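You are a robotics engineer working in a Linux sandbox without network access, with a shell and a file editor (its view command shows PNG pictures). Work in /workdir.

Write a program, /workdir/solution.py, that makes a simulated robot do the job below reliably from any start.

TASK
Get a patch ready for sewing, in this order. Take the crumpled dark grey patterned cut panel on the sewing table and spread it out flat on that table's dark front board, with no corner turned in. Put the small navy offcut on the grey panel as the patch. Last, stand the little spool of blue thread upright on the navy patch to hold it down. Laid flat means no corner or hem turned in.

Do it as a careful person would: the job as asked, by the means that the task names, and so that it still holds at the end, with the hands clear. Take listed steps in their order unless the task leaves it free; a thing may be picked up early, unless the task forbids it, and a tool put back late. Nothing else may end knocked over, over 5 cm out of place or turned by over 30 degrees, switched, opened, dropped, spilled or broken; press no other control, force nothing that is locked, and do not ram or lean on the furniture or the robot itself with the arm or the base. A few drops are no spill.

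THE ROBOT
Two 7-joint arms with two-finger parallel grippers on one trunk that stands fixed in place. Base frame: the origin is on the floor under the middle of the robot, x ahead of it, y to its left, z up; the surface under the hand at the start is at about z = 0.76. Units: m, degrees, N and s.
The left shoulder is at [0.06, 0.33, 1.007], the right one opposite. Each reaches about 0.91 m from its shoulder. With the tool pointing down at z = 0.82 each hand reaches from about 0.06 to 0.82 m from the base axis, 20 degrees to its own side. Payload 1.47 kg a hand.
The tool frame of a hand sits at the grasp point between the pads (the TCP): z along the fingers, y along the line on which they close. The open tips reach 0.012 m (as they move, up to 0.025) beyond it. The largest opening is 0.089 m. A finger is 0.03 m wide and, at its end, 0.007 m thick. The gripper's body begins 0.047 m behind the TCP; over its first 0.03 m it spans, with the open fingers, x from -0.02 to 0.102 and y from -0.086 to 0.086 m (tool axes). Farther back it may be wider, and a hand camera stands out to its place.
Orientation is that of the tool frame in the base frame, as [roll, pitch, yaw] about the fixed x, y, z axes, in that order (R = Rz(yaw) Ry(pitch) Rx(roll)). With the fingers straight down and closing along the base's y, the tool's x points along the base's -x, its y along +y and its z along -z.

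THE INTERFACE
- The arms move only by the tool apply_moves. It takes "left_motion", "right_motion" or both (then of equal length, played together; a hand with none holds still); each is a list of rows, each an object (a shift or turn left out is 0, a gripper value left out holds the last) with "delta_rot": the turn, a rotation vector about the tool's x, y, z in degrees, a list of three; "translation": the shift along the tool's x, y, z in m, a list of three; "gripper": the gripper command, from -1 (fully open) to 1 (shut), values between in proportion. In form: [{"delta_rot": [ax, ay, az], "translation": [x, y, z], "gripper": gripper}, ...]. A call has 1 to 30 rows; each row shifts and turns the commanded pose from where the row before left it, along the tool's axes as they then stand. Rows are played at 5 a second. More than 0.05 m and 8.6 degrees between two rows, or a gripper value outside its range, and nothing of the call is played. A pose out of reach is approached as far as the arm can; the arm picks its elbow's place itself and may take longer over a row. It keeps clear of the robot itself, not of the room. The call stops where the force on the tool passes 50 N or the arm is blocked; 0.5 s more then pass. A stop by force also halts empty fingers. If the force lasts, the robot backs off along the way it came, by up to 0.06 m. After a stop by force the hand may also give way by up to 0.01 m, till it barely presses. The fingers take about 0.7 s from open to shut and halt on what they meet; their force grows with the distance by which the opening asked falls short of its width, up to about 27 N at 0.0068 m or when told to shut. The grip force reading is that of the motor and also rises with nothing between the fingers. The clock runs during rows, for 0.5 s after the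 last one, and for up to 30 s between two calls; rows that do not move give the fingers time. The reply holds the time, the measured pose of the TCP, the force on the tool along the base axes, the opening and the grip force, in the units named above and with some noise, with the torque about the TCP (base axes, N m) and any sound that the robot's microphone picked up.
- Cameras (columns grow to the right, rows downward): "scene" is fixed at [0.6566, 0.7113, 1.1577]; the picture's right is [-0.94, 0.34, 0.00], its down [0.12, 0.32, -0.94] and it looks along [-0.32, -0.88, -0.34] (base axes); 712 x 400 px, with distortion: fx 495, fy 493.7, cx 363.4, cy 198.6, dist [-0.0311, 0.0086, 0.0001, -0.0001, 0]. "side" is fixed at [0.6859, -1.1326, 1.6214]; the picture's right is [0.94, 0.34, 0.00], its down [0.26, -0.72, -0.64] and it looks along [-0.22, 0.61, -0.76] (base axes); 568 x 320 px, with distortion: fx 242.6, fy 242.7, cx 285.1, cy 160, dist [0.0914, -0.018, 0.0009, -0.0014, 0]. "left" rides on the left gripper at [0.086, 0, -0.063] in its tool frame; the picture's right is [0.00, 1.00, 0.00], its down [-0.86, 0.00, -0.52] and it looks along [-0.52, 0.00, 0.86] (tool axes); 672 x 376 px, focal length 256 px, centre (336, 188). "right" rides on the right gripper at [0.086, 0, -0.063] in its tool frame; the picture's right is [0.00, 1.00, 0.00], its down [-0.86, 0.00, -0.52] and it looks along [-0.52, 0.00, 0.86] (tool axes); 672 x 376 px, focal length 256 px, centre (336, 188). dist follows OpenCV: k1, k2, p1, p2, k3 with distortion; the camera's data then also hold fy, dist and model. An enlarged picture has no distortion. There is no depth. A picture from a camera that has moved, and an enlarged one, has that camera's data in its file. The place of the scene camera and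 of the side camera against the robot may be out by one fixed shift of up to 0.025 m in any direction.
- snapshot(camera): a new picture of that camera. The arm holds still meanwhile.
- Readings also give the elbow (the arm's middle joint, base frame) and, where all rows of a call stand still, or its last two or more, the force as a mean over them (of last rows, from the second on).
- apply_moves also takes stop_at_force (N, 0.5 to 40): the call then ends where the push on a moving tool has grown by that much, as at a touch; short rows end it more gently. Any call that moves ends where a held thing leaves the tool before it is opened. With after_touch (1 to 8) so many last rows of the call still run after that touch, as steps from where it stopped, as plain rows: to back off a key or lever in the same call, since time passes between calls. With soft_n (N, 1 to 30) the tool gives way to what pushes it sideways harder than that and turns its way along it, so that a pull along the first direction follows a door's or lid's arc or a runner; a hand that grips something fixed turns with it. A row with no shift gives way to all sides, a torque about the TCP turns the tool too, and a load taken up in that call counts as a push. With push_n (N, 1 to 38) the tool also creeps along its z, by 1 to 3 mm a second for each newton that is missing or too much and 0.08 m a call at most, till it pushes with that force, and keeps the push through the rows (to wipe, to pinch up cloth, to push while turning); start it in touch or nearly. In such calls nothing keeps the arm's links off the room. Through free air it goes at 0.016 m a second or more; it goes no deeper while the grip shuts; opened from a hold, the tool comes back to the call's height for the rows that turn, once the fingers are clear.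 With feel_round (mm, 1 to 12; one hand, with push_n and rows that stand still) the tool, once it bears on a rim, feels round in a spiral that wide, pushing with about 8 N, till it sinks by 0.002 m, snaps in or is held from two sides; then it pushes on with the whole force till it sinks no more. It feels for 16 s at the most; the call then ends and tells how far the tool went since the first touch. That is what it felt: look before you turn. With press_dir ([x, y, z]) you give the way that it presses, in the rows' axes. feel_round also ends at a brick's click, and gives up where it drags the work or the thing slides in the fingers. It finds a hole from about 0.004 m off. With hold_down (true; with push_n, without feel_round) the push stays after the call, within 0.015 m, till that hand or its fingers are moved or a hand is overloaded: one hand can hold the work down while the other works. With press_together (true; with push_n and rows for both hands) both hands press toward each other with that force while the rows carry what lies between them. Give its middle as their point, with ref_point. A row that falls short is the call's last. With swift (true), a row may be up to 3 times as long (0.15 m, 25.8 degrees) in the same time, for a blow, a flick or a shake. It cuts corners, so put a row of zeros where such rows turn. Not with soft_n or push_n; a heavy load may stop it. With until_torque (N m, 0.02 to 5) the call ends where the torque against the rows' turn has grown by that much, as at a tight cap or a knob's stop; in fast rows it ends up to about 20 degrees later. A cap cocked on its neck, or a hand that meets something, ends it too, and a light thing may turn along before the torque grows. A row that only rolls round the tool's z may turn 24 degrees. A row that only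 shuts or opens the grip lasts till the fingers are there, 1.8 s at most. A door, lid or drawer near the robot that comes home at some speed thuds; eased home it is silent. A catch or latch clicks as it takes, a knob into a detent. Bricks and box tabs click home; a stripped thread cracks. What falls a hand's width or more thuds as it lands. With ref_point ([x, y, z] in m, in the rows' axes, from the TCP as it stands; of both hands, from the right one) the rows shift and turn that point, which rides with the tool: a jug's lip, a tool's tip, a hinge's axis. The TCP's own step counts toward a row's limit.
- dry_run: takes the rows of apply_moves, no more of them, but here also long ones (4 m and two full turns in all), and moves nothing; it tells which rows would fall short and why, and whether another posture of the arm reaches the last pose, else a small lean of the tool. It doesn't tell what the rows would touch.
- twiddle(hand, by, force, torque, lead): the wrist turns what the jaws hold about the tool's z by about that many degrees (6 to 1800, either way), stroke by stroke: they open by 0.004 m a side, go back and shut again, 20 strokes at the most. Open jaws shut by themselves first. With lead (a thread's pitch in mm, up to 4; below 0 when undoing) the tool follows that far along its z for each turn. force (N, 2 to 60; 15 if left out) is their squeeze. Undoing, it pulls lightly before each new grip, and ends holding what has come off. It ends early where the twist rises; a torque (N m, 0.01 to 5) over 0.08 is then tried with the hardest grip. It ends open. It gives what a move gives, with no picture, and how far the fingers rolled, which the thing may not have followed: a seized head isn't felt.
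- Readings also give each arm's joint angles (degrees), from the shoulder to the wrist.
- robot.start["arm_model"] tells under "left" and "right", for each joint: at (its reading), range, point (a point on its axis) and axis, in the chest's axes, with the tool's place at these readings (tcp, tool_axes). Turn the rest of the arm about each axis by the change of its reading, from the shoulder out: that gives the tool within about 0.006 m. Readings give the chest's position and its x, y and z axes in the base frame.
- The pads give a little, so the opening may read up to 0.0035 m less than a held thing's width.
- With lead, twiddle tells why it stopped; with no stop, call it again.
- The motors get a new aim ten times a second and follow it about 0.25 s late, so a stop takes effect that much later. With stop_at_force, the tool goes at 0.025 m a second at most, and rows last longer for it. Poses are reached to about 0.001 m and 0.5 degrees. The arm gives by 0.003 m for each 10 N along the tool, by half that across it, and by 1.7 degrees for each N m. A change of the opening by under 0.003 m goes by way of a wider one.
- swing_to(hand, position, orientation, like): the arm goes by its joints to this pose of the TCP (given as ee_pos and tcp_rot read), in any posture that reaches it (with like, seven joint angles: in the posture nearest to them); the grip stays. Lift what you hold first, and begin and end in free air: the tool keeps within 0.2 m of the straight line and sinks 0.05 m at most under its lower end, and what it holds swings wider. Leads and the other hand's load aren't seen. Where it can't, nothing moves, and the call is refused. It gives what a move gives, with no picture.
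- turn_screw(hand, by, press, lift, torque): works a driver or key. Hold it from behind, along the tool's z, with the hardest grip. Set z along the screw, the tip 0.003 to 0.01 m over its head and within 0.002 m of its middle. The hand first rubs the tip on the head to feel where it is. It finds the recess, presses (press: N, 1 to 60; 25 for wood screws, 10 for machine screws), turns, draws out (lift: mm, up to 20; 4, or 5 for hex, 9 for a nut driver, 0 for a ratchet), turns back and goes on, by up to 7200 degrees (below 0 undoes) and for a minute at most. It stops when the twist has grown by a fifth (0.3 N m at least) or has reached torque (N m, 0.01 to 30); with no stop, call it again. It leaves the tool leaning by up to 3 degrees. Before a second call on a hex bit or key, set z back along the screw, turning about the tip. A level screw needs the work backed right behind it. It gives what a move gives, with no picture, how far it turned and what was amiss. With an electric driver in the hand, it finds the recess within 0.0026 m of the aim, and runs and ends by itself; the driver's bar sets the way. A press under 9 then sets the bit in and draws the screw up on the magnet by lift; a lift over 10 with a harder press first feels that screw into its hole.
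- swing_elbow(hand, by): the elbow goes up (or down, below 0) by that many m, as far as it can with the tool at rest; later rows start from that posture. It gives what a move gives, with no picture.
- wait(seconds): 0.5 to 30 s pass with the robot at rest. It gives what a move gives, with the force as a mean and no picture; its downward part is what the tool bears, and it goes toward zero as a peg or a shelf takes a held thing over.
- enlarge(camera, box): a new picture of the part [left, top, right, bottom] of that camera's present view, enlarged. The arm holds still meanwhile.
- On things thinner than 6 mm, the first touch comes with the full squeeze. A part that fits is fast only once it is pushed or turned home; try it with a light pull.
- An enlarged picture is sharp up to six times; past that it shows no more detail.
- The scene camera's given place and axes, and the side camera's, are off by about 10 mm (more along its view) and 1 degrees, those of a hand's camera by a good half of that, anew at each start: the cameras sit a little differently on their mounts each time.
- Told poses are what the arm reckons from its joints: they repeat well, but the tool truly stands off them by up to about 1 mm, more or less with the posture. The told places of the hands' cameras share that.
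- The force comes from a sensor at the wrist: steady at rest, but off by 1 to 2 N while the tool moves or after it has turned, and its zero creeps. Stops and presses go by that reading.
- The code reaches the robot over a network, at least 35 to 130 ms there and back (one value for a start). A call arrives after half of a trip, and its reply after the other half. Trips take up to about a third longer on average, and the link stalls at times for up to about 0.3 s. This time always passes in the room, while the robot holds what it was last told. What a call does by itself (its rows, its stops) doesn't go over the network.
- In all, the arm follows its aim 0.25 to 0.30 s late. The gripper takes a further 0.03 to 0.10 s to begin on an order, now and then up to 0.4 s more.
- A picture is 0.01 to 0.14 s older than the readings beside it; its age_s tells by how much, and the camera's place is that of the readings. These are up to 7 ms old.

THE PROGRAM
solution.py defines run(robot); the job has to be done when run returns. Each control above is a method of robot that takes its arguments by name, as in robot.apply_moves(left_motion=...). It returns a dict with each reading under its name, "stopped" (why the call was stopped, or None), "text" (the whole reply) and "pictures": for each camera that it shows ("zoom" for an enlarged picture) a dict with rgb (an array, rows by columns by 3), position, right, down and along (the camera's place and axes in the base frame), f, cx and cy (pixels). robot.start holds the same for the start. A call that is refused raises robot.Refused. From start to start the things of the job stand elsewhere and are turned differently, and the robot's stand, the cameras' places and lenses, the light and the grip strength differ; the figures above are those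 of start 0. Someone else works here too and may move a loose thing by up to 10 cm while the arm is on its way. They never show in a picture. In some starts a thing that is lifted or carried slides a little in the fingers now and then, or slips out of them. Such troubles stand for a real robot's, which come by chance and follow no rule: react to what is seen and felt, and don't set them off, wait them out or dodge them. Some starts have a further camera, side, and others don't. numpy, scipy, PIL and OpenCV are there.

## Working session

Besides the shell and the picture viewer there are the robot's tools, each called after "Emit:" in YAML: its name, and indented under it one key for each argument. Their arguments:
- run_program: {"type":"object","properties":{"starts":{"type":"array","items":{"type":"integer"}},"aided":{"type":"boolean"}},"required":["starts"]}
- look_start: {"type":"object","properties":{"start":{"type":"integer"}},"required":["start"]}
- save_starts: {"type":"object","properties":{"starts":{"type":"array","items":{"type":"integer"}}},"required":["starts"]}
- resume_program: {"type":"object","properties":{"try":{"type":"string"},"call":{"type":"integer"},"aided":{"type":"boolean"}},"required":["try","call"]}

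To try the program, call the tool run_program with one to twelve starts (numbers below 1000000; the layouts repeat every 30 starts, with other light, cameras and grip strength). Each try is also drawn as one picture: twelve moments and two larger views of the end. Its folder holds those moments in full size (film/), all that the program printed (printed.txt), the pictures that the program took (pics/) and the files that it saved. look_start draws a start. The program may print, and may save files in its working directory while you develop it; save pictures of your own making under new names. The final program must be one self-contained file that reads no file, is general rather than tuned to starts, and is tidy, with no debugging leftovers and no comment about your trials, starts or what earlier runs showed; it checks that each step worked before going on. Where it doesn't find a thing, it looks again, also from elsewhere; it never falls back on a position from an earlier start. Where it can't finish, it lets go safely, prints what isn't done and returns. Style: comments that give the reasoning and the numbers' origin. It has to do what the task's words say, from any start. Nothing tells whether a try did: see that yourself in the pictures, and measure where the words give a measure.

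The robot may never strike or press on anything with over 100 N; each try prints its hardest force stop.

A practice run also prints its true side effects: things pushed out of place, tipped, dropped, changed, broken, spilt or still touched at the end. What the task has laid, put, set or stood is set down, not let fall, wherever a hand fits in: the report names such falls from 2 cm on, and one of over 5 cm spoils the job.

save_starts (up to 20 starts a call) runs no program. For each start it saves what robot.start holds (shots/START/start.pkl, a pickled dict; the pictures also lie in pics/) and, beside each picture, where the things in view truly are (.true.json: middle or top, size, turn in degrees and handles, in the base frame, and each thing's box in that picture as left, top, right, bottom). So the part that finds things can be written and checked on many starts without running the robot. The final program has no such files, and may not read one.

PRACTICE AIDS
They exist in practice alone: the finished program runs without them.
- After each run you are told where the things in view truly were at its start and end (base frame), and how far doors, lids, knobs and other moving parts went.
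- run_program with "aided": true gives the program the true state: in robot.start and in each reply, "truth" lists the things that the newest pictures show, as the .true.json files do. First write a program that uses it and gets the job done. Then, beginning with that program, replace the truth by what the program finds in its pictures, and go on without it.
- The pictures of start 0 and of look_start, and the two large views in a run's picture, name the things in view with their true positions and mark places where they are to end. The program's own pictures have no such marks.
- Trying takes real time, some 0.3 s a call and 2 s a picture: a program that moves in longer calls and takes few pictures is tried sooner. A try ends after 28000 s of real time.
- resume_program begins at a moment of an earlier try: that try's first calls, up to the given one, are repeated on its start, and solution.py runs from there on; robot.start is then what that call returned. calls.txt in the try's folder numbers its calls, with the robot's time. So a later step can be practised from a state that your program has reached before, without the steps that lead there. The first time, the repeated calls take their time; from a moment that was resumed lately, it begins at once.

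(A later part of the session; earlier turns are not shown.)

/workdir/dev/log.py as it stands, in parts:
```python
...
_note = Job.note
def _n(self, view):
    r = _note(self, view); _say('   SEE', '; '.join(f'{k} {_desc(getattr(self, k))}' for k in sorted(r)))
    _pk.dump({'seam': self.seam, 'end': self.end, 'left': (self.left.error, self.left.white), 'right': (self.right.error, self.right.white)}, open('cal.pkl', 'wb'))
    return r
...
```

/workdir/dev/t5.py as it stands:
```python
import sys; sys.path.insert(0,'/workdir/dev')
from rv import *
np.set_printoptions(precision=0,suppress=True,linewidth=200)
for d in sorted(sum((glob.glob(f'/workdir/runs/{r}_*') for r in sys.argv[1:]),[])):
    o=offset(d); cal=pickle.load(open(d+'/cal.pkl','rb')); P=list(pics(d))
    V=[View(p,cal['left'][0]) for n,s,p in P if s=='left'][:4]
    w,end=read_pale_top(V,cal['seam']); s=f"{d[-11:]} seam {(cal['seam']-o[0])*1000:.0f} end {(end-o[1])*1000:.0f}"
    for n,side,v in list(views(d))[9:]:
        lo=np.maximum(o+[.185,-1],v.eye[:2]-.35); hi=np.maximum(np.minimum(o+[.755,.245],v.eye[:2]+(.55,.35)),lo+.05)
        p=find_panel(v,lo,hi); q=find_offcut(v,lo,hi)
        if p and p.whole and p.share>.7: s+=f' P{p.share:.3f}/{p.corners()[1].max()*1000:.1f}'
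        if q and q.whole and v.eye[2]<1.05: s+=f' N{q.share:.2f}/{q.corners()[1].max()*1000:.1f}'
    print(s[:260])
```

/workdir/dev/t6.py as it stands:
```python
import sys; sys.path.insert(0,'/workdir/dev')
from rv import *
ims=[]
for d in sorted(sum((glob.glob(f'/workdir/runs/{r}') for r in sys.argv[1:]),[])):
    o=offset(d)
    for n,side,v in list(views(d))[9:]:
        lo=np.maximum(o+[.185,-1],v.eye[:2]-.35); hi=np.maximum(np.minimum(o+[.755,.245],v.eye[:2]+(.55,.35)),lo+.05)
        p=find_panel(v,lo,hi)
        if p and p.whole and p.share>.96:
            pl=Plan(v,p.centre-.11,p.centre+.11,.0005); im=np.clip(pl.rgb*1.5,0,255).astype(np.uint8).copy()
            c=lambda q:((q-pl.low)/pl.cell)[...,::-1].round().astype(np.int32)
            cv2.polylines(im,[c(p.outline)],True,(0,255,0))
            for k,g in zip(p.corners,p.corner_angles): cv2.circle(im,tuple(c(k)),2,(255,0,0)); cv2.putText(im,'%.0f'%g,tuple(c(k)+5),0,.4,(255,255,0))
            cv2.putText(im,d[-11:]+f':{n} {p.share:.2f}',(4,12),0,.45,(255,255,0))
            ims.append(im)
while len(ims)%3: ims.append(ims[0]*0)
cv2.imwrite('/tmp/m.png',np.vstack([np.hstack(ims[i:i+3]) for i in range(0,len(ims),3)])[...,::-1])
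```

Emit:
run_program:
  starts: [0,9,23,28,5,11]
  aided: true

```text
start 0: the program crashed; ended at 34 s after 23 calls; force stops 0; side effects: none; picture: runs/017_start0/film.png
truly, at the start (base frame, m): grey cut panel middle [0.582, 0.131, 0.769], its own corners [[0.505, 0.182, 0.76], [0.5, 0.08, 0.76], [0.653, 0.084, 0.76], [0.665, 0.165, 0.761]], 59% lying open; dark front board top [0.355, -0.41, 0.76], turned -90.0 degrees; navy offcut middle [0.38, -0.292, 0.761], its own corners [[0.341, -0.264, 0.76], [0.349, -0.323, 0.761], [0.418, -0.321, 0.76], [0.41, -0.263, 0.767]], 100% lying open; thread spool middle [0.334, -0.098, 0.781], turned -67.0 degrees; left needle tension knob middle [0.608, -0.453, 1.031], turned to 90.0 degrees (shut 0.0, open 180.0); pair of shorts middle [0.64, -0.014, 0.773], its own corners (two of the hem, then the upper outer ends) [[0.463, 0.1, 0.762], [0.475, -0.155, 0.763], [0.81, -0.078, 0.792], [0.812, 0.074, 0.778]], the middle of its top edge [0.807, -0.004, 0.768], 67% lying open; phone connector middle [0.553, 0.201, 0.763], turned -90.0 degrees; oil filler lid middle [0.686, -0.335, 1.058], turned to -0.0 degrees (shut 0.0, open 110.0); middle needle tension knob middle [0.608, -0.475, 0.979], turned to 90.0 degrees (shut 0.0, open 180.0); small printed cut panel middle [0.685, 0.057, 0.768], its own corners [[0.616, 0.111, 0.791], [0.602, 0.006, 0.76], [0.755, 0.014, 0.761], [0.756, 0.137, 0.773]], 60% lying open; foot pressure knob middle [0.702, -0.199, 1.074], turned to 90.0 degrees (shut 0.0, open 180.0); phone middle [0.605, -0.274, 0.818], turned 90.0 degrees; large thread cone middle [0.687, 0.302, 1.004], turned -90.0 degrees; needle bar middle [0.688, -0.202, 0.883], slid to 0.0 (shut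 0.0, open 0.018); right needle tension knob middle [0.614, -0.495, 0.936], turned to 90.0 degrees (shut 0.0, open 180.0); thread spool middle [0.305, -0.46, 0.781], turned -90.0 degrees
truly, at the end (base frame, m): grey cut panel middle [0.582, 0.131, 0.769], its own corners [[0.505, 0.182, 0.76], [0.5, 0.08, 0.76], [0.653, 0.084, 0.76], [0.665, 0.165, 0.761]], 59% lying open; dark front board top [0.355, -0.41, 0.76], turned -90.0 degrees; navy offcut middle [0.38, -0.292, 0.761], its own corners [[0.341, -0.264, 0.76], [0.349, -0.323, 0.761], [0.418, -0.321, 0.76], [0.41, -0.263, 0.767]], 100% lying open; thread spool middle [0.334, -0.098, 0.781], turned -67.0 degrees; phone connector middle [0.553, 0.201, 0.763], turned -90.0 degrees; large thread cone middle [0.687, 0.302, 1.004], turned -90.0 degrees; thread spool middle [0.305, -0.46, 0.781], turned -90.0 degrees; charging cable middle [0.708, 0.2, 0.799]; small printed cut panel middle [0.685, 0.057, 0.768], its own corners [[0.616, 0.111, 0.791], [0.602, 0.006, 0.76], [0.755, 0.014, 0.761], [0.756, 0.137, 0.773]], 60% lying open; left needle tension knob middle [0.608, -0.453, 1.031], turned to 90.0 degrees (shut 0.0, open 180.0); pair of shorts middle [0.64, -0.014, 0.773], its own corners (two of the hem, then the upper outer ends) [[0.463, 0.1, 0.762], [0.475, -0.155, 0.763], [0.81, -0.078, 0.792], [0.812, 0.074, 0.778]], the middle of its top edge [0.807, -0.004, 0.768], 67% lying open; middle needle tension knob middle [0.608, -0.475, 0.979], turned to 90.0 degrees (shut 0.0, open 180.0); large thread cone middle [0.8, 0.271, 1.012], turned -90.0 degrees; right needle tension knob middle [0.614, -0.495, 0.936], turned to 90.0 degrees (shut 0.0, open 180.0); mottled offcut middle [0.704, 0.312, 0.772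], its own corners [[0.639, 0.345, 0.76], [0.637, 0.276, 0.766], [0.757, 0.276, 0.795], [0.759, 0.372, 0.762]], 54% lying open; spreader tension knob middle [0.613, -0.508, 0.889], turned to 90.0 degrees (shut 0.0, open 180.0)
truly, parts that move: left needle tension knob turns from 0 (shut) to 180 (open) degrees: 90 at the start, 90 to 90 on the way, 90 at the end; oil filler lid turns from 0 (shut) to 110 (open) degrees: -0 at the start, -0 to -0 on the way, -0 at the end; middle needle tension knob turns from 0 (shut) to 180 (open) degrees: 90 at the start, 90 to 90 on the way, 90 at the end; foot pressure knob turns from 0 (shut) to 180 (open) degrees: 90 at the start, 90 to 90 on the way, 90 at the end; needle bar slides from 0 (shut) to 18 (open) mm: 0 at the start, 0 to 0 on the way, 0 at the end; right needle tension knob turns from 0 (shut) to 180 (open) degrees: 90 at the start, 90 to 90 on the way, 90 at the end; looper cover door turns from 0 (shut) to 80 (open) degrees: -0 at the start, -0 to -0 on the way, -0 at the end; spreader tension knob turns from 0 (shut) to 180 (open) degrees: 90 at the start, 90 to 90 on the way, 90 at the end
Traceback (most recent call last):
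  File "solution.py", line 942, in run
    try: _run(_R(robot))
         ~~~~^^^^^^^^^^^
  File "solution.py", line 868, in run
    job.work()
    ~~~~~~~~^^
  File "solution.py", line 844, in work
    self.spread_panel(attempt)
    ~~~~~~~~~~~~~~~~~^^^^^^^^^
  File "solution.py", line 770, in spread_panel
    self.fetch_panel(goal)
    ~~~~~~~~~~~~~~~~^^^^^^
  File "solution.py", line 752, in fetch_panel
    xy, yaw = self.hover(hand, "panel", aim)
              ~~~~~~~~~~^^^^^^^^^^^^^^^^^^^^
  File "solution.py", line 585, in hover
    if name not in self.note(hand.view(), to_grip=name):
                   ~~~~~~~~~^^^^^^^^^^^^^^^^^^^^^^^^^^^
TypeError: _n() got an unexpected keyword argument 'to_grip'

start 9: the program crashed; ended at 33 s after 23 calls; force stops 0; side effects: none; picture: runs/017_start9/film.png
truly, at the start (base frame, m): grey cut panel middle [0.632, 0.081, 0.769], its own corners [[0.555, 0.132, 0.76], [0.55, 0.03, 0.76], [0.703, 0.034, 0.76], [0.715, 0.115, 0.761]], 59% lying open; dark front board top [0.405, -0.46, 0.76], turned -90.0 degrees; navy offcut middle [0.43, -0.342, 0.761], its own corners [[0.391, -0.314, 0.76], [0.399, -0.373, 0.761], [0.468, -0.371, 0.76], [0.46, -0.313, 0.767]], 100% lying open; thread spool middle [0.358, -0.161, 0.781], turned -137.0 degrees; left needle tension knob middle [0.658, -0.503, 1.031], turned to 90.0 degrees (shut 0.0, open 180.0); phone connector middle [0.603, 0.151, 0.763], turned -90.0 degrees; middle needle tension knob middle [0.658, -0.525, 0.979], turned to 90.0 degrees (shut 0.0, open 180.0); phone middle [0.655, -0.324, 0.818], turned 90.0 degrees; oil filler lid middle [0.736, -0.385, 1.058], turned to -0.0 degrees (shut 0.0, open 110.0); pair of shorts middle [0.69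, -0.064, 0.773], its own corners (two of the hem, then the upper outer ends) [[0.513, 0.05, 0.762], [0.525, -0.205, 0.763], [0.86, -0.128, 0.792], [0.862, 0.024, 0.778]], the middle of its top edge [0.857, -0.054, 0.768], 67% lying open; thread spool middle [0.355, -0.553, 0.781], turned -90.0 degrees; right needle tension knob middle [0.664, -0.545, 0.936], turned to 90.0 degrees (shut 0.0, open 180.0); large thread cone middle [0.737, 0.252, 1.004], turned -90.0 degrees; small printed cut panel middle [0.735, 0.007, 0.768], its own corners [[0.666, 0.061, 0.791], [0.652, -0.044, 0.76], [0.805, -0.036, 0.761], [0.806, 0.087, 0.773]], 60% lying open; needle bar middle [0.738, -0.252, 0.883], slid to 0.0 (shut 0.0, open 0.018); looper cover door middle [0.676, -0.446, 0.812], turned to -0.0 degrees (shut 0.0, open 80.0)
truly, at the end (base frame, m): grey cut panel middle [0.632, 0.081, 0.769], its own corners [[0.555, 0.132, 0.76], [0.55, 0.03, 0.76], [0.703, 0.034, 0.76], [0.715, 0.115, 0.761]], 59% lying open; dark front board top [0.405, -0.46, 0.76], turned -90.0 degrees; navy offcut middle [0.43, -0.342, 0.761], its own corners [[0.391, -0.314, 0.76], [0.399, -0.373, 0.761], [0.468, -0.371, 0.76], [0.46, -0.313, 0.767]], 100% lying open; thread spool middle [0.358, -0.161, 0.781], turned -137.0 degrees; phone connector middle [0.603, 0.151, 0.763], turned -90.0 degrees; large thread cone middle [0.737, 0.252, 1.004], turned -90.0 degrees; charging cable middle [0.758, 0.15, 0.799]; thread spool middle [0.355, -0.553, 0.781], turned -90.0 degrees; small printed cut panel middle [0.735, 0.007, 0.768], its own corners [[0.666, 0.061, 0.791], [0.652, -0.044, 0.76], [0.805, -0.036, 0.761], [0.806, 0.087, 0.773]], 60% lying open; pair of shorts middle [0.69, -0.064,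 0.773], its own corners (two of the hem, then the upper outer ends) [[0.513, 0.05, 0.762], [0.525, -0.205, 0.763], [0.86, -0.128, 0.792], [0.862, 0.024, 0.778]], the middle of its top edge [0.857, -0.054, 0.768], 67% lying open; large thread cone middle [0.85, 0.221, 1.012], turned -90.0 degrees; mottled offcut middle [0.754, 0.262, 0.772], its own corners [[0.689, 0.295, 0.76], [0.687, 0.226, 0.766], [0.807, 0.226, 0.795], [0.809, 0.322, 0.762]], 54% lying open; left needle tension knob middle [0.658, -0.503, 1.031], turned to 90.0 degrees (shut 0.0, open 180.0); middle needle tension knob middle [0.658, -0.525, 0.979], turned to 90.0 degrees (shut 0.0, open 180.0); phone charger middle [0.872, 0.122, 0.818], turned -62.0 degrees; red cut panel middle [0.671, 0.346, 0.77], its own corners [[0.588, 0.39, 0.76], [0.602, 0.222, 0.76], [0.739, 0.311, 0.796], [0.751, 0.445, 0.76]], 54% lying open
truly, parts that move: left needle tension knob turns from 0 (shut) to 180 (open) degrees: 90 at the start, 90 to 90 on the way, 90 at the end; middle needle tension knob turns from 0 (shut) to 180 (open) degrees: 90 at the start, 90 to 90 on the way, 90 at the end; oil filler lid turns from 0 (shut) to 110 (open) degrees: -0 at the start, -0 to -0 on the way, -0 at the end; right needle tension knob turns from 0 (shut) to 180 (open) degrees: 90 at the start, 90 to 90 on the way, 90 at the end; needle bar slides from 0 (shut) to 18 (open) mm: 0 at the start, 0 to 0 on the way, 0 at the end; looper cover door turns from 0 (shut) to 80 (open) degrees: -0 at the start, -0 to -0 on the way, -0 at the end; presser foot slides from 0 (shut) to 8 (open) mm: -0 at the start, -0 to -0 on the way, -0 at the end; spreader tension knob turns from 0 (shut) to 180 (open) degrees: 90 at the start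, 90 to 90 on the way, 90 at the end
Traceback (most recent call last):
  File "solution.py", line 942, in run
    try: _run(_R(robot))
         ~~~~^^^^^^^^^^^
  File "solution.py", line 868, in run
    job.work()
    ~~~~~~~~^^
  File "solution.py", line 844, in work
    self.spread_panel(attempt)
    ~~~~~~~~~~~~~~~~~^^^^^^^^^
  File "solution.py", line 770, in spread_panel
    self.fetch_panel(goal)
    ~~~~~~~~~~~~~~~~^^^^^^
  File "solution.py", line 752, in fetch_panel
    xy, yaw = self.hover(hand, "panel", aim)
              ~~~~~~~~~~^^^^^^^^^^^^^^^^^^^^
  File "solution.py", line 585, in hover
    if name not in self.note(hand.view(), to_grip=name):
                   ~~~~~~~~~^^^^^^^^^^^^^^^^^^^^^^^^^^^
TypeError: _n() got an unexpected keyword argument 'to_grip'

start 23: the program crashed; ended at 34 s after 23 calls; force stops 0; side effects: none; picture: runs/017_start23/film.png
truly, at the start (base frame, m): grey cut panel middle [0.582, 0.131, 0.769], its own corners [[0.505, 0.182, 0.76], [0.5, 0.08, 0.76], [0.653, 0.084, 0.76], [0.665, 0.165, 0.761]], 59% lying open; dark front board top [0.355, -0.41, 0.76], turned -90.0 degrees; navy offcut middle [0.38, -0.292, 0.761], its own corners [[0.341, -0.264, 0.76], [0.349, -0.323, 0.761], [0.418, -0.321, 0.76], [0.41, -0.263, 0.767]], 100% lying open; thread spool middle [0.407, -0.126, 0.781], turned -161.0 degrees; left needle tension knob middle [0.608, -0.453, 1.031], turned to 90.0 degrees (shut 0.0, open 180.0); middle needle tension knob middle [0.608, -0.475, 0.979], turned to 90.0 degrees (shut 0.0, open 180.0); phone connector middle [0.553, 0.201, 0.763], turned -90.0 degrees; oil filler lid middle [0.686, -0.335, 1.058], turned to -0.0 degrees (shut 0.0, open 110.0); large thread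 cone middle [0.687, 0.302, 1.004], turned -90.0 degrees; thread spool middle [0.253, -0.36, 0.781], turned -90.0 degrees; right needle tension knob middle [0.614, -0.495, 0.936], turned to 90.0 degrees (shut 0.0, open 180.0); phone middle [0.605, -0.274, 0.818], turned 90.0 degrees; pair of shorts middle [0.64, -0.014, 0.773], its own corners (two of the hem, then the upper outer ends) [[0.463, 0.1, 0.762], [0.475, -0.155, 0.763], [0.81, -0.078, 0.792], [0.812, 0.074, 0.778]], the middle of its top edge [0.807, -0.004, 0.768], 67% lying open; spreader tension knob middle [0.613, -0.508, 0.889], turned to 90.0 degrees (shut 0.0, open 180.0); small printed cut panel middle [0.685, 0.057, 0.768], its own corners [[0.616, 0.111, 0.791], [0.602, 0.006, 0.76], [0.755, 0.014, 0.761], [0.756, 0.137, 0.773]], 60% lying open; charging cable middle [0.708, 0.2, 0.799]
truly, at the end (base frame, m): grey cut panel middle [0.582, 0.131, 0.769], its own corners [[0.505, 0.182, 0.76], [0.5, 0.08, 0.76], [0.653, 0.084, 0.76], [0.665, 0.165, 0.761]], 59% lying open; dark front board top [0.355, -0.41, 0.76], turned -90.0 degrees; navy offcut middle [0.38, -0.292, 0.761], its own corners [[0.341, -0.264, 0.76], [0.349, -0.323, 0.761], [0.418, -0.321, 0.76], [0.41, -0.263, 0.767]], 100% lying open; thread spool middle [0.407, -0.126, 0.781], turned -161.0 degrees; phone connector middle [0.553, 0.201, 0.763], turned -90.0 degrees; large thread cone middle [0.687, 0.302, 1.004], turned -90.0 degrees; thread spool middle [0.253, -0.36, 0.781], turned -90.0 degrees; charging cable middle [0.708, 0.2, 0.799]; small printed cut panel middle [0.685, 0.057, 0.768], its own corners [[0.616, 0.111, 0.791], [0.602, 0.006, 0.76], [0.755, 0.014, 0.761], [0.756, 0.137, 0.773]], 60% lying open; left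 needle tension knob middle [0.608, -0.453, 1.031], turned to 90.0 degrees (shut 0.0, open 180.0); pair of shorts middle [0.64, -0.014, 0.773], its own corners (two of the hem, then the upper outer ends) [[0.463, 0.1, 0.762], [0.475, -0.155, 0.763], [0.81, -0.078, 0.792], [0.812, 0.074, 0.778]], the middle of its top edge [0.807, -0.004, 0.768], 67% lying open; middle needle tension knob middle [0.608, -0.475, 0.979], turned to 90.0 degrees (shut 0.0, open 180.0); large thread cone middle [0.8, 0.271, 1.012], turned -90.0 degrees; right needle tension knob middle [0.614, -0.495, 0.936], turned to 90.0 degrees (shut 0.0, open 180.0); mottled offcut middle [0.704, 0.312, 0.772], its own corners [[0.639, 0.345, 0.76], [0.637, 0.276, 0.766], [0.757, 0.276, 0.795], [0.759, 0.372, 0.762]], 54% lying open; spreader tension knob middle [0.613, -0.508, 0.889], turned to 90.0 degrees (shut 0.0, open 180.0)
truly, parts that move: left needle tension knob turns from 0 (shut) to 180 (open) degrees: 90 at the start, 90 to 90 on the way, 90 at the end; middle needle tension knob turns from 0 (shut) to 180 (open) degrees: 90 at the start, 90 to 90 on the way, 90 at the end; oil filler lid turns from 0 (shut) to 110 (open) degrees: -0 at the start, -0 to -0 on the way, -0 at the end; right needle tension knob turns from 0 (shut) to 180 (open) degrees: 90 at the start, 90 to 90 on the way, 90 at the end; spreader tension knob turns from 0 (shut) to 180 (open) degrees: 90 at the start, 90 to 90 on the way, 90 at the end; looper cover door turns from 0 (shut) to 80 (open) degrees: -0 at the start, -0 to -0 on the way, -0 at the end; looper tension knob turns from 0 (shut) to 180 (open) degrees: 90 at the start, 90 to 90 on the way, 90 at the end; needle bar slides from 0 (shut) to 18 (open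) mm: 0 at the start, 0 to 0 on the way, 0 at the end
Traceback (most recent call last):
  File "solution.py", line 942, in run
    try: _run(_R(robot))
         ~~~~^^^^^^^^^^^
  File "solution.py", line 868, in run
    job.work()
    ~~~~~~~~^^
  File "solution.py", line 844, in work
    self.spread_panel(attempt)
    ~~~~~~~~~~~~~~~~~^^^^^^^^^
  File "solution.py", line 770, in spread_panel
    self.fetch_panel(goal)
    ~~~~~~~~~~~~~~~~^^^^^^
  File "solution.py", line 752, in fetch_panel
    xy, yaw = self.hover(hand, "panel", aim)
              ~~~~~~~~~~^^^^^^^^^^^^^^^^^^^^
  File "solution.py", line 585, in hover
    if name not in self.note(hand.view(), to_grip=name):
                   ~~~~~~~~~^^^^^^^^^^^^^^^^^^^^^^^^^^^
TypeError: _n() got an unexpected keyword argument 'to_grip'

start 28: the program crashed; ended at 34 s after 23 calls; force stops 0; side effects: none; picture: runs/017_start28/film.png
truly, at the start (base frame, m): grey cut panel middle [0.582, 0.181, 0.769], its own corners [[0.505, 0.232, 0.76], [0.5, 0.13, 0.76], [0.653, 0.134, 0.76], [0.665, 0.215, 0.761]], 59% lying open; dark front board top [0.355, -0.36, 0.76], turned -90.0 degrees; navy offcut middle [0.38, -0.242, 0.761], its own corners [[0.341, -0.214, 0.76], [0.349, -0.273, 0.761], [0.418, -0.271, 0.76], [0.41, -0.213, 0.767]], 100% lying open; thread spool middle [0.298, -0.168, 0.781], turned -160.0 degrees; left needle tension knob middle [0.608, -0.403, 1.031], turned to 90.0 degrees (shut 0.0, open 180.0); middle needle tension knob middle [0.608, -0.425, 0.979], turned to 90.0 degrees (shut 0.0, open 180.0); oil filler lid middle [0.686, -0.285, 1.058], turned to -0.0 degrees (shut 0.0, open 110.0); thread spool middle [0.305, -0.382, 0.781], turned -90.0 degrees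; right needle tension knob middle [0.614, -0.445, 0.936], turned to 90.0 degrees (shut 0.0, open 180.0); phone connector middle [0.553, 0.251, 0.763], turned -90.0 degrees; pair of shorts middle [0.64, 0.036, 0.773], its own corners (two of the hem, then the upper outer ends) [[0.463, 0.15, 0.762], [0.476, -0.105, 0.763], [0.81, -0.028, 0.792], [0.812, 0.124, 0.778]], the middle of its top edge [0.807, 0.046, 0.768], 67% lying open; large thread cone middle [0.687, 0.352, 1.004], turned -90.0 degrees; phone middle [0.605, -0.224, 0.818], turned 90.0 degrees; spreader tension knob middle [0.613, -0.458, 0.889], turned to 90.0 degrees (shut 0.0, open 180.0); foot pressure knob middle [0.702, -0.149, 1.074], turned to 90.0 degrees (shut 0.0, open 180.0); small printed cut panel middle [0.685, 0.107, 0.768], its own corners [[0.616, 0.161, 0.791], [0.602, 0.056, 0.76], [0.755, 0.064, 0.761], [0.756, 0.187, 0.773]], 60% lying open
truly, at the end (base frame, m): grey cut panel middle [0.582, 0.181, 0.769], its own corners [[0.505, 0.232, 0.76], [0.5, 0.13, 0.76], [0.653, 0.134, 0.76], [0.665, 0.215, 0.761]], 59% lying open; dark front board top [0.355, -0.36, 0.76], turned -90.0 degrees; navy offcut middle [0.38, -0.242, 0.761], its own corners [[0.341, -0.214, 0.76], [0.349, -0.273, 0.761], [0.418, -0.271, 0.76], [0.41, -0.213, 0.767]], 100% lying open; thread spool middle [0.298, -0.168, 0.781], turned -160.0 degrees; large thread cone middle [0.687, 0.352, 1.004], turned -90.0 degrees; phone connector middle [0.553, 0.251, 0.763], turned -90.0 degrees; thread spool middle [0.305, -0.382, 0.781], turned -90.0 degrees; charging cable middle [0.708, 0.25, 0.799]; left needle tension knob middle [0.608, -0.403, 1.031], turned to 90.0 degrees (shut 0.0, open 180.0); small printed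 cut panel middle [0.685, 0.107, 0.768], its own corners [[0.616, 0.161, 0.791], [0.602, 0.056, 0.76], [0.755, 0.064, 0.761], [0.756, 0.187, 0.773]], 60% lying open; middle needle tension knob middle [0.608, -0.425, 0.979], turned to 90.0 degrees (shut 0.0, open 180.0); pair of shorts middle [0.64, 0.036, 0.773], its own corners (two of the hem, then the upper outer ends) [[0.463, 0.15, 0.762], [0.476, -0.105, 0.763], [0.81, -0.028, 0.792], [0.812, 0.124, 0.778]], the middle of its top edge [0.807, 0.046, 0.768], 67% lying open; large thread cone middle [0.8, 0.321, 1.012], turned -90.0 degrees; right needle tension knob middle [0.614, -0.445, 0.936], turned to 90.0 degrees (shut 0.0, open 180.0); spreader tension knob middle [0.613, -0.458, 0.889], turned to 90.0 degrees (shut 0.0, open 180.0); mottled offcut middle [0.704, 0.362, 0.772], its own corners [[0.639, 0.395, 0.76], [0.637, 0.326, 0.766], [0.757, 0.326, 0.795], [0.759, 0.422, 0.762]], 54% lying open
truly, parts that move: left needle tension knob turns from 0 (shut) to 180 (open) degrees: 90 at the start, 90 to 90 on the way, 90 at the end; middle needle tension knob turns from 0 (shut) to 180 (open) degrees: 90 at the start, 90 to 90 on the way, 90 at the end; oil filler lid turns from 0 (shut) to 110 (open) degrees: -0 at the start, -0 to -0 on the way, -0 at the end; right needle tension knob turns from 0 (shut) to 180 (open) degrees: 90 at the start, 90 to 90 on the way, 90 at the end; spreader tension knob turns from 0 (shut) to 180 (open) degrees: 90 at the start, 90 to 90 on the way, 90 at the end; foot pressure knob turns from 0 (shut) to 180 (open) degrees: 90 at the start, 90 to 90 on the way, 90 at the end; looper tension knob turns from 0 (shut) to 180 (open) degrees: 90 at the start, 90 to 90 on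 the way, 90 at the end; looper cover door turns from 0 (shut) to 80 (open) degrees: -0 at the start, -0 to -0 on the way, -0 at the end
Traceback (most recent call last):
  File "solution.py", line 942, in run
    try: _run(_R(robot))
         ~~~~^^^^^^^^^^^
  File "solution.py", line 868, in run
    job.work()
    ~~~~~~~~^^
  File "solution.py", line 844, in work
    self.spread_panel(attempt)
    ~~~~~~~~~~~~~~~~~^^^^^^^^^
  File "solution.py", line 770, in spread_panel
    self.fetch_panel(goal)
    ~~~~~~~~~~~~~~~~^^^^^^
  File "solution.py", line 752, in fetch_panel
    xy, yaw = self.hover(hand, "panel", aim)
              ~~~~~~~~~~^^^^^^^^^^^^^^^^^^^^
  File "solution.py", line 585, in hover
    if name not in self.note(hand.view(), to_grip=name):
                   ~~~~~~~~~^^^^^^^^^^^^^^^^^^^^^^^^^^^
TypeError: _n() got an unexpected keyword argument 'to_grip'

start 5: the program crashed; ended at 38 s after 23 calls; force stops 0; side effects: none; picture: runs/017_start5/film.png
truly, at the start (base frame, m): grey cut panel middle [0.632, 0.131, 0.769], its own corners [[0.555, 0.182, 0.76], [0.55, 0.08, 0.76], [0.703, 0.084, 0.76], [0.715, 0.165, 0.761]], 59% lying open; dark front board top [0.405, -0.41, 0.76], turned -90.0 degrees; navy offcut middle [0.43, -0.292, 0.761], its own corners [[0.391, -0.264, 0.76], [0.399, -0.323, 0.761], [0.468, -0.321, 0.76], [0.46, -0.263, 0.767]], 100% lying open; thread spool middle [0.35, -0.331, 0.781], turned 94.0 degrees; thread spool middle [0.516, -0.36, 0.781], turned -90.0 degrees; left needle tension knob middle [0.658, -0.453, 1.031], turned to 90.0 degrees (shut 0.0, open 180.0); middle needle tension knob middle [0.658, -0.475, 0.979], turned to 90.0 degrees (shut 0.0, open 180.0); right needle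 tension knob middle [0.664, -0.495, 0.936], turned to 90.0 degrees (shut 0.0, open 180.0); phone middle [0.655, -0.274, 0.818], turned 90.0 degrees; oil filler lid middle [0.736, -0.335, 1.058], turned to -0.0 degrees (shut 0.0, open 110.0); spreader tension knob middle [0.663, -0.508, 0.889], turned to 90.0 degrees (shut 0.0, open 180.0); looper cover door middle [0.676, -0.396, 0.812], turned to -0.0 degrees (shut 0.0, open 80.0); looper tension knob middle [0.654, -0.516, 0.851], turned to 90.0 degrees (shut 0.0, open 180.0); folded steel cover middle [0.643, -0.378, 0.764], turned -90.0 degrees; foot pressure knob middle [0.752, -0.199, 1.074], turned to 90.0 degrees (shut 0.0, open 180.0); needle bar middle [0.738, -0.202, 0.883], slid to 0.0 (shut 0.0, open 0.018)
truly, at the end (base frame, m): grey cut panel middle [0.632, 0.131, 0.769], its own corners [[0.555, 0.182, 0.76], [0.55, 0.08, 0.76], [0.703, 0.084, 0.76], [0.715, 0.165, 0.761]], 59% lying open; dark front board top [0.405, -0.41, 0.76], turned -90.0 degrees; navy offcut middle [0.43, -0.292, 0.761], its own corners [[0.391, -0.264, 0.76], [0.399, -0.323, 0.761], [0.468, -0.321, 0.76], [0.46, -0.263, 0.767]], 100% lying open; thread spool middle [0.35, -0.331, 0.781], turned 94.0 degrees; phone connector middle [0.603, 0.201, 0.763], turned -90.0 degrees; large thread cone middle [0.737, 0.302, 1.004], turned -90.0 degrees; charging cable middle [0.758, 0.2, 0.799]; small printed cut panel middle [0.735, 0.057, 0.768], its own corners [[0.666, 0.111, 0.791], [0.652, 0.006, 0.76], [0.805, 0.014, 0.761], [0.806, 0.137, 0.773]], 60% lying open; pair of shorts middle [0.69, -0.014, 0.773], its own corners (two of the hem, then the upper outer ends) [[0.513, 0.1, 0.762], [0.525, -0.155, 0.763], [0.86, -0.078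, 0.792], [0.862, 0.074, 0.778]], the middle of its top edge [0.857, -0.004, 0.768], 67% lying open; thread spool middle [0.516, -0.36, 0.781], turned -90.0 degrees; large thread cone middle [0.85, 0.271, 1.012], turned -90.0 degrees; mottled offcut middle [0.754, 0.312, 0.772], its own corners [[0.689, 0.345, 0.76], [0.687, 0.276, 0.766], [0.807, 0.276, 0.795], [0.809, 0.372, 0.762]], 54% lying open; left needle tension knob middle [0.658, -0.453, 1.031], turned to 90.0 degrees (shut 0.0, open 180.0); middle needle tension knob middle [0.658, -0.475, 0.979], turned to 90.0 degrees (shut 0.0, open 180.0); red cut panel middle [0.671, 0.396, 0.77], its own corners [[0.588, 0.44, 0.76], [0.602, 0.272, 0.76], [0.739, 0.361, 0.796], [0.751, 0.495, 0.76]], 54% lying open; phone charger middle [0.872, 0.172, 0.818], turned -62.0 degrees
truly, parts that move: left needle tension knob turns from 0 (shut) to 180 (open) degrees: 90 at the start, 90 to 90 on the way, 90 at the end; middle needle tension knob turns from 0 (shut) to 180 (open) degrees: 90 at the start, 90 to 90 on the way, 90 at the end; right needle tension knob turns from 0 (shut) to 180 (open) degrees: 90 at the start, 90 to 90 on the way, 90 at the end; oil filler lid turns from 0 (shut) to 110 (open) degrees: -0 at the start, -0 to -0 on the way, -0 at the end; spreader tension knob turns from 0 (shut) to 180 (open) degrees: 90 at the start, 90 to 90 on the way, 90 at the end; looper cover door turns from 0 (shut) to 80 (open) degrees: -0 at the start, -0 to -0 on the way, -0 at the end; looper tension knob turns from 0 (shut) to 180 (open) degrees: 90 at the start, 90 to 90 on the way, 90 at the end; foot pressure knob turns from 0 (shut) to 180 (open) degrees: 90 at the start, 90 to 90 on the way, 90 at the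 end
Traceback (most recent call last):
  File "solution.py", line 942, in run
    try: _run(_R(robot))
         ~~~~^^^^^^^^^^^
  File "solution.py", line 868, in run
    job.work()
    ~~~~~~~~^^
  File "solution.py", line 844, in work
    self.spread_panel(attempt)
    ~~~~~~~~~~~~~~~~~^^^^^^^^^
  File "solution.py", line 770, in spread_panel
    self.fetch_panel(goal)
    ~~~~~~~~~~~~~~~~^^^^^^
  File "solution.py", line 752, in fetch_panel
    xy, yaw = self.hover(hand, "panel", aim)
              ~~~~~~~~~~^^^^^^^^^^^^^^^^^^^^
  File "solution.py", line 585, in hover
    if name not in self.note(hand.view(), to_grip=name):
                   ~~~~~~~~~^^^^^^^^^^^^^^^^^^^^^^^^^^^
TypeError: _n() got an unexpected keyword argument 'to_grip'

start 11: the program crashed; ended at 38 s after 23 calls; force stops 0; side effects: none; picture: runs/017_start11/film.png
truly, at the start (base frame, m): grey cut panel middle [0.582, 0.131, 0.769], its own corners [[0.505, 0.182, 0.76], [0.5, 0.08, 0.76], [0.653, 0.084, 0.76], [0.665, 0.165, 0.761]], 59% lying open; dark front board top [0.355, -0.41, 0.76], turned -90.0 degrees; navy offcut middle [0.38, -0.292, 0.761], its own corners [[0.341, -0.264, 0.76], [0.349, -0.323, 0.761], [0.418, -0.321, 0.76], [0.41, -0.263, 0.767]], 100% lying open; thread spool middle [0.269, -0.181, 0.781], turned -74.0 degrees; left needle tension knob middle [0.608, -0.453, 1.031], turned to 90.0 degrees (shut 0.0, open 180.0); middle needle tension knob middle [0.608, -0.475, 0.979], turned to 90.0 degrees (shut 0.0, open 180.0); right needle tension knob middle [0.614, -0.495, 0.936], turned to 90.0 degrees (shut 0.0, open 180.0); spreader tension knob middle [0.613, -0.508, 0.889], turned to 90.0 degrees (shut 0.0, open 180.0);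 thread spool middle [0.405, -0.36, 0.781], turned -90.0 degrees; looper tension knob middle [0.604, -0.515, 0.851], turned to 90.0 degrees (shut 0.0, open 180.0); oil filler lid middle [0.686, -0.335, 1.058], turned to -0.0 degrees (shut 0.0, open 110.0); looper cover door middle [0.626, -0.396, 0.812], turned to -0.0 degrees (shut 0.0, open 80.0); phone middle [0.605, -0.274, 0.818], turned 90.0 degrees; folded steel cover middle [0.593, -0.378, 0.764], turned -90.0 degrees; handwheel middle [0.706, -0.593, 0.975], turned to 0.0 degrees (shut 0.0, open 360.0); pair of shorts middle [0.64, -0.014, 0.773], its own corners (two of the hem, then the upper outer ends) [[0.463, 0.1, 0.762], [0.476, -0.155, 0.763], [0.81, -0.078, 0.792], [0.812, 0.074, 0.778]], the middle of its top edge [0.807, -0.004, 0.768], 67% lying open
truly, at the end (base frame, m): grey cut panel middle [0.582, 0.131, 0.769], its own corners [[0.505, 0.182, 0.76], [0.5, 0.08, 0.76], [0.653, 0.084, 0.76], [0.665, 0.165, 0.761]], 59% lying open; dark front board top [0.355, -0.41, 0.76], turned -90.0 degrees; navy offcut middle [0.38, -0.292, 0.761], its own corners [[0.341, -0.264, 0.76], [0.349, -0.323, 0.761], [0.418, -0.321, 0.76], [0.41, -0.263, 0.767]], 100% lying open; thread spool middle [0.269, -0.181, 0.781], turned -74.0 degrees; phone connector middle [0.553, 0.201, 0.763], turned -90.0 degrees; large thread cone middle [0.687, 0.302, 1.004], turned -90.0 degrees; thread spool middle [0.405, -0.36, 0.781], turned -90.0 degrees; charging cable middle [0.708, 0.2, 0.799]; small printed cut panel middle [0.685, 0.058, 0.768], its own corners [[0.616, 0.112, 0.791], [0.602, 0.006, 0.76], [0.755, 0.014, 0.761], [0.756, 0.137, 0.773]], 60% lying open; left needle tension knob middle [0.608, -0.453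, 1.031], turned to 90.0 degrees (shut 0.0, open 180.0); pair of shorts middle [0.64, -0.014, 0.773], its own corners (two of the hem, then the upper outer ends) [[0.463, 0.1, 0.762], [0.476, -0.155, 0.763], [0.81, -0.078, 0.792], [0.812, 0.074, 0.778]], the middle of its top edge [0.807, -0.004, 0.768], 67% lying open; middle needle tension knob middle [0.608, -0.475, 0.979], turned to 90.0 degrees (shut 0.0, open 180.0); large thread cone middle [0.799, 0.271, 1.012], turned -90.0 degrees; right needle tension knob middle [0.614, -0.495, 0.936], turned to 90.0 degrees (shut 0.0, open 180.0); mottled offcut middle [0.704, 0.312, 0.772], its own corners [[0.639, 0.345, 0.76], [0.637, 0.276, 0.766], [0.757, 0.276, 0.795], [0.759, 0.372, 0.762]], 54% lying open; spreader tension knob middle [0.613, -0.508, 0.889], turned to 90.0 degrees (shut 0.0, open 180.0)
truly, parts that move: left needle tension knob turns from 0 (shut) to 180 (open) degrees: 90 at the start, 90 to 90 on the way, 90 at the end; middle needle tension knob turns from 0 (shut) to 180 (open) degrees: 90 at the start, 90 to 90 on the way, 90 at the end; right needle tension knob turns from 0 (shut) to 180 (open) degrees: 90 at the start, 90 to 90 on the way, 90 at the end; spreader tension knob turns from 0 (shut) to 180 (open) degrees: 90 at the start, 90 to 90 on the way, 90 at the end; looper tension knob turns from 0 (shut) to 180 (open) degrees: 90 at the start, 90 to 90 on the way, 90 at the end; oil filler lid turns from 0 (shut) to 110 (open) degrees: -0 at the start, -0 to -0 on the way, -0 at the end; looper cover door turns from 0 (shut) to 80 (open) degrees: -0 at the start, -0 to -0 on the way, -0 at the end; handwheel turns from 0 (shut) to 360 (open) degrees: 0 at the start, 0 to 0 on the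 way, 0 at the end
Traceback (most recent call last):
  File "solution.py", line 942, in run
    try: _run(_R(robot))
         ~~~~^^^^^^^^^^^
  File "solution.py", line 868, in run
    job.work()
    ~~~~~~~~^^
  File "solution.py", line 844, in work
    self.spread_panel(attempt)
    ~~~~~~~~~~~~~~~~~^^^^^^^^^
  File "solution.py", line 770, in spread_panel
    self.fetch_panel(goal)
    ~~~~~~~~~~~~~~~~^^^^^^
  File "solution.py", line 752, in fetch_panel
    xy, yaw = self.hover(hand, "panel", aim)
              ~~~~~~~~~~^^^^^^^^^^^^^^^^^^^^
  File "solution.py", line 585, in hover
    if name not in self.note(hand.view(), to_grip=name):
                   ~~~~~~~~~^^^^^^^^^^^^^^^^^^^^^^^^^^^
TypeError: _n() got an unexpected keyword argument 'to_grip'
```

```bash
cd /workdir && sed -i 's/^def _n(self, view):/def _n(self, view, *a, **k):/; s/r = _note(self, view);/r = _note(self, view, *a, **k);/' dev/log.py && sed -i 's/p\.whole/p.in_view>.95/; s/q\.whole/q.in_view>.95/' dev/t5.py dev/t6.py && cat dev/main.py dev/e9.py dev/log.py > solution.py; grep -n "def _n" -A1 solution.py | cut -c1-120
```

```text
917:def _n(self, view, *a, **k):
918-    r = _note(self, view, *a, **k); _say('   SEE', '; '.join(f'{k} {_desc(getattr(self, k))}' for k in sorted(r)))
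```

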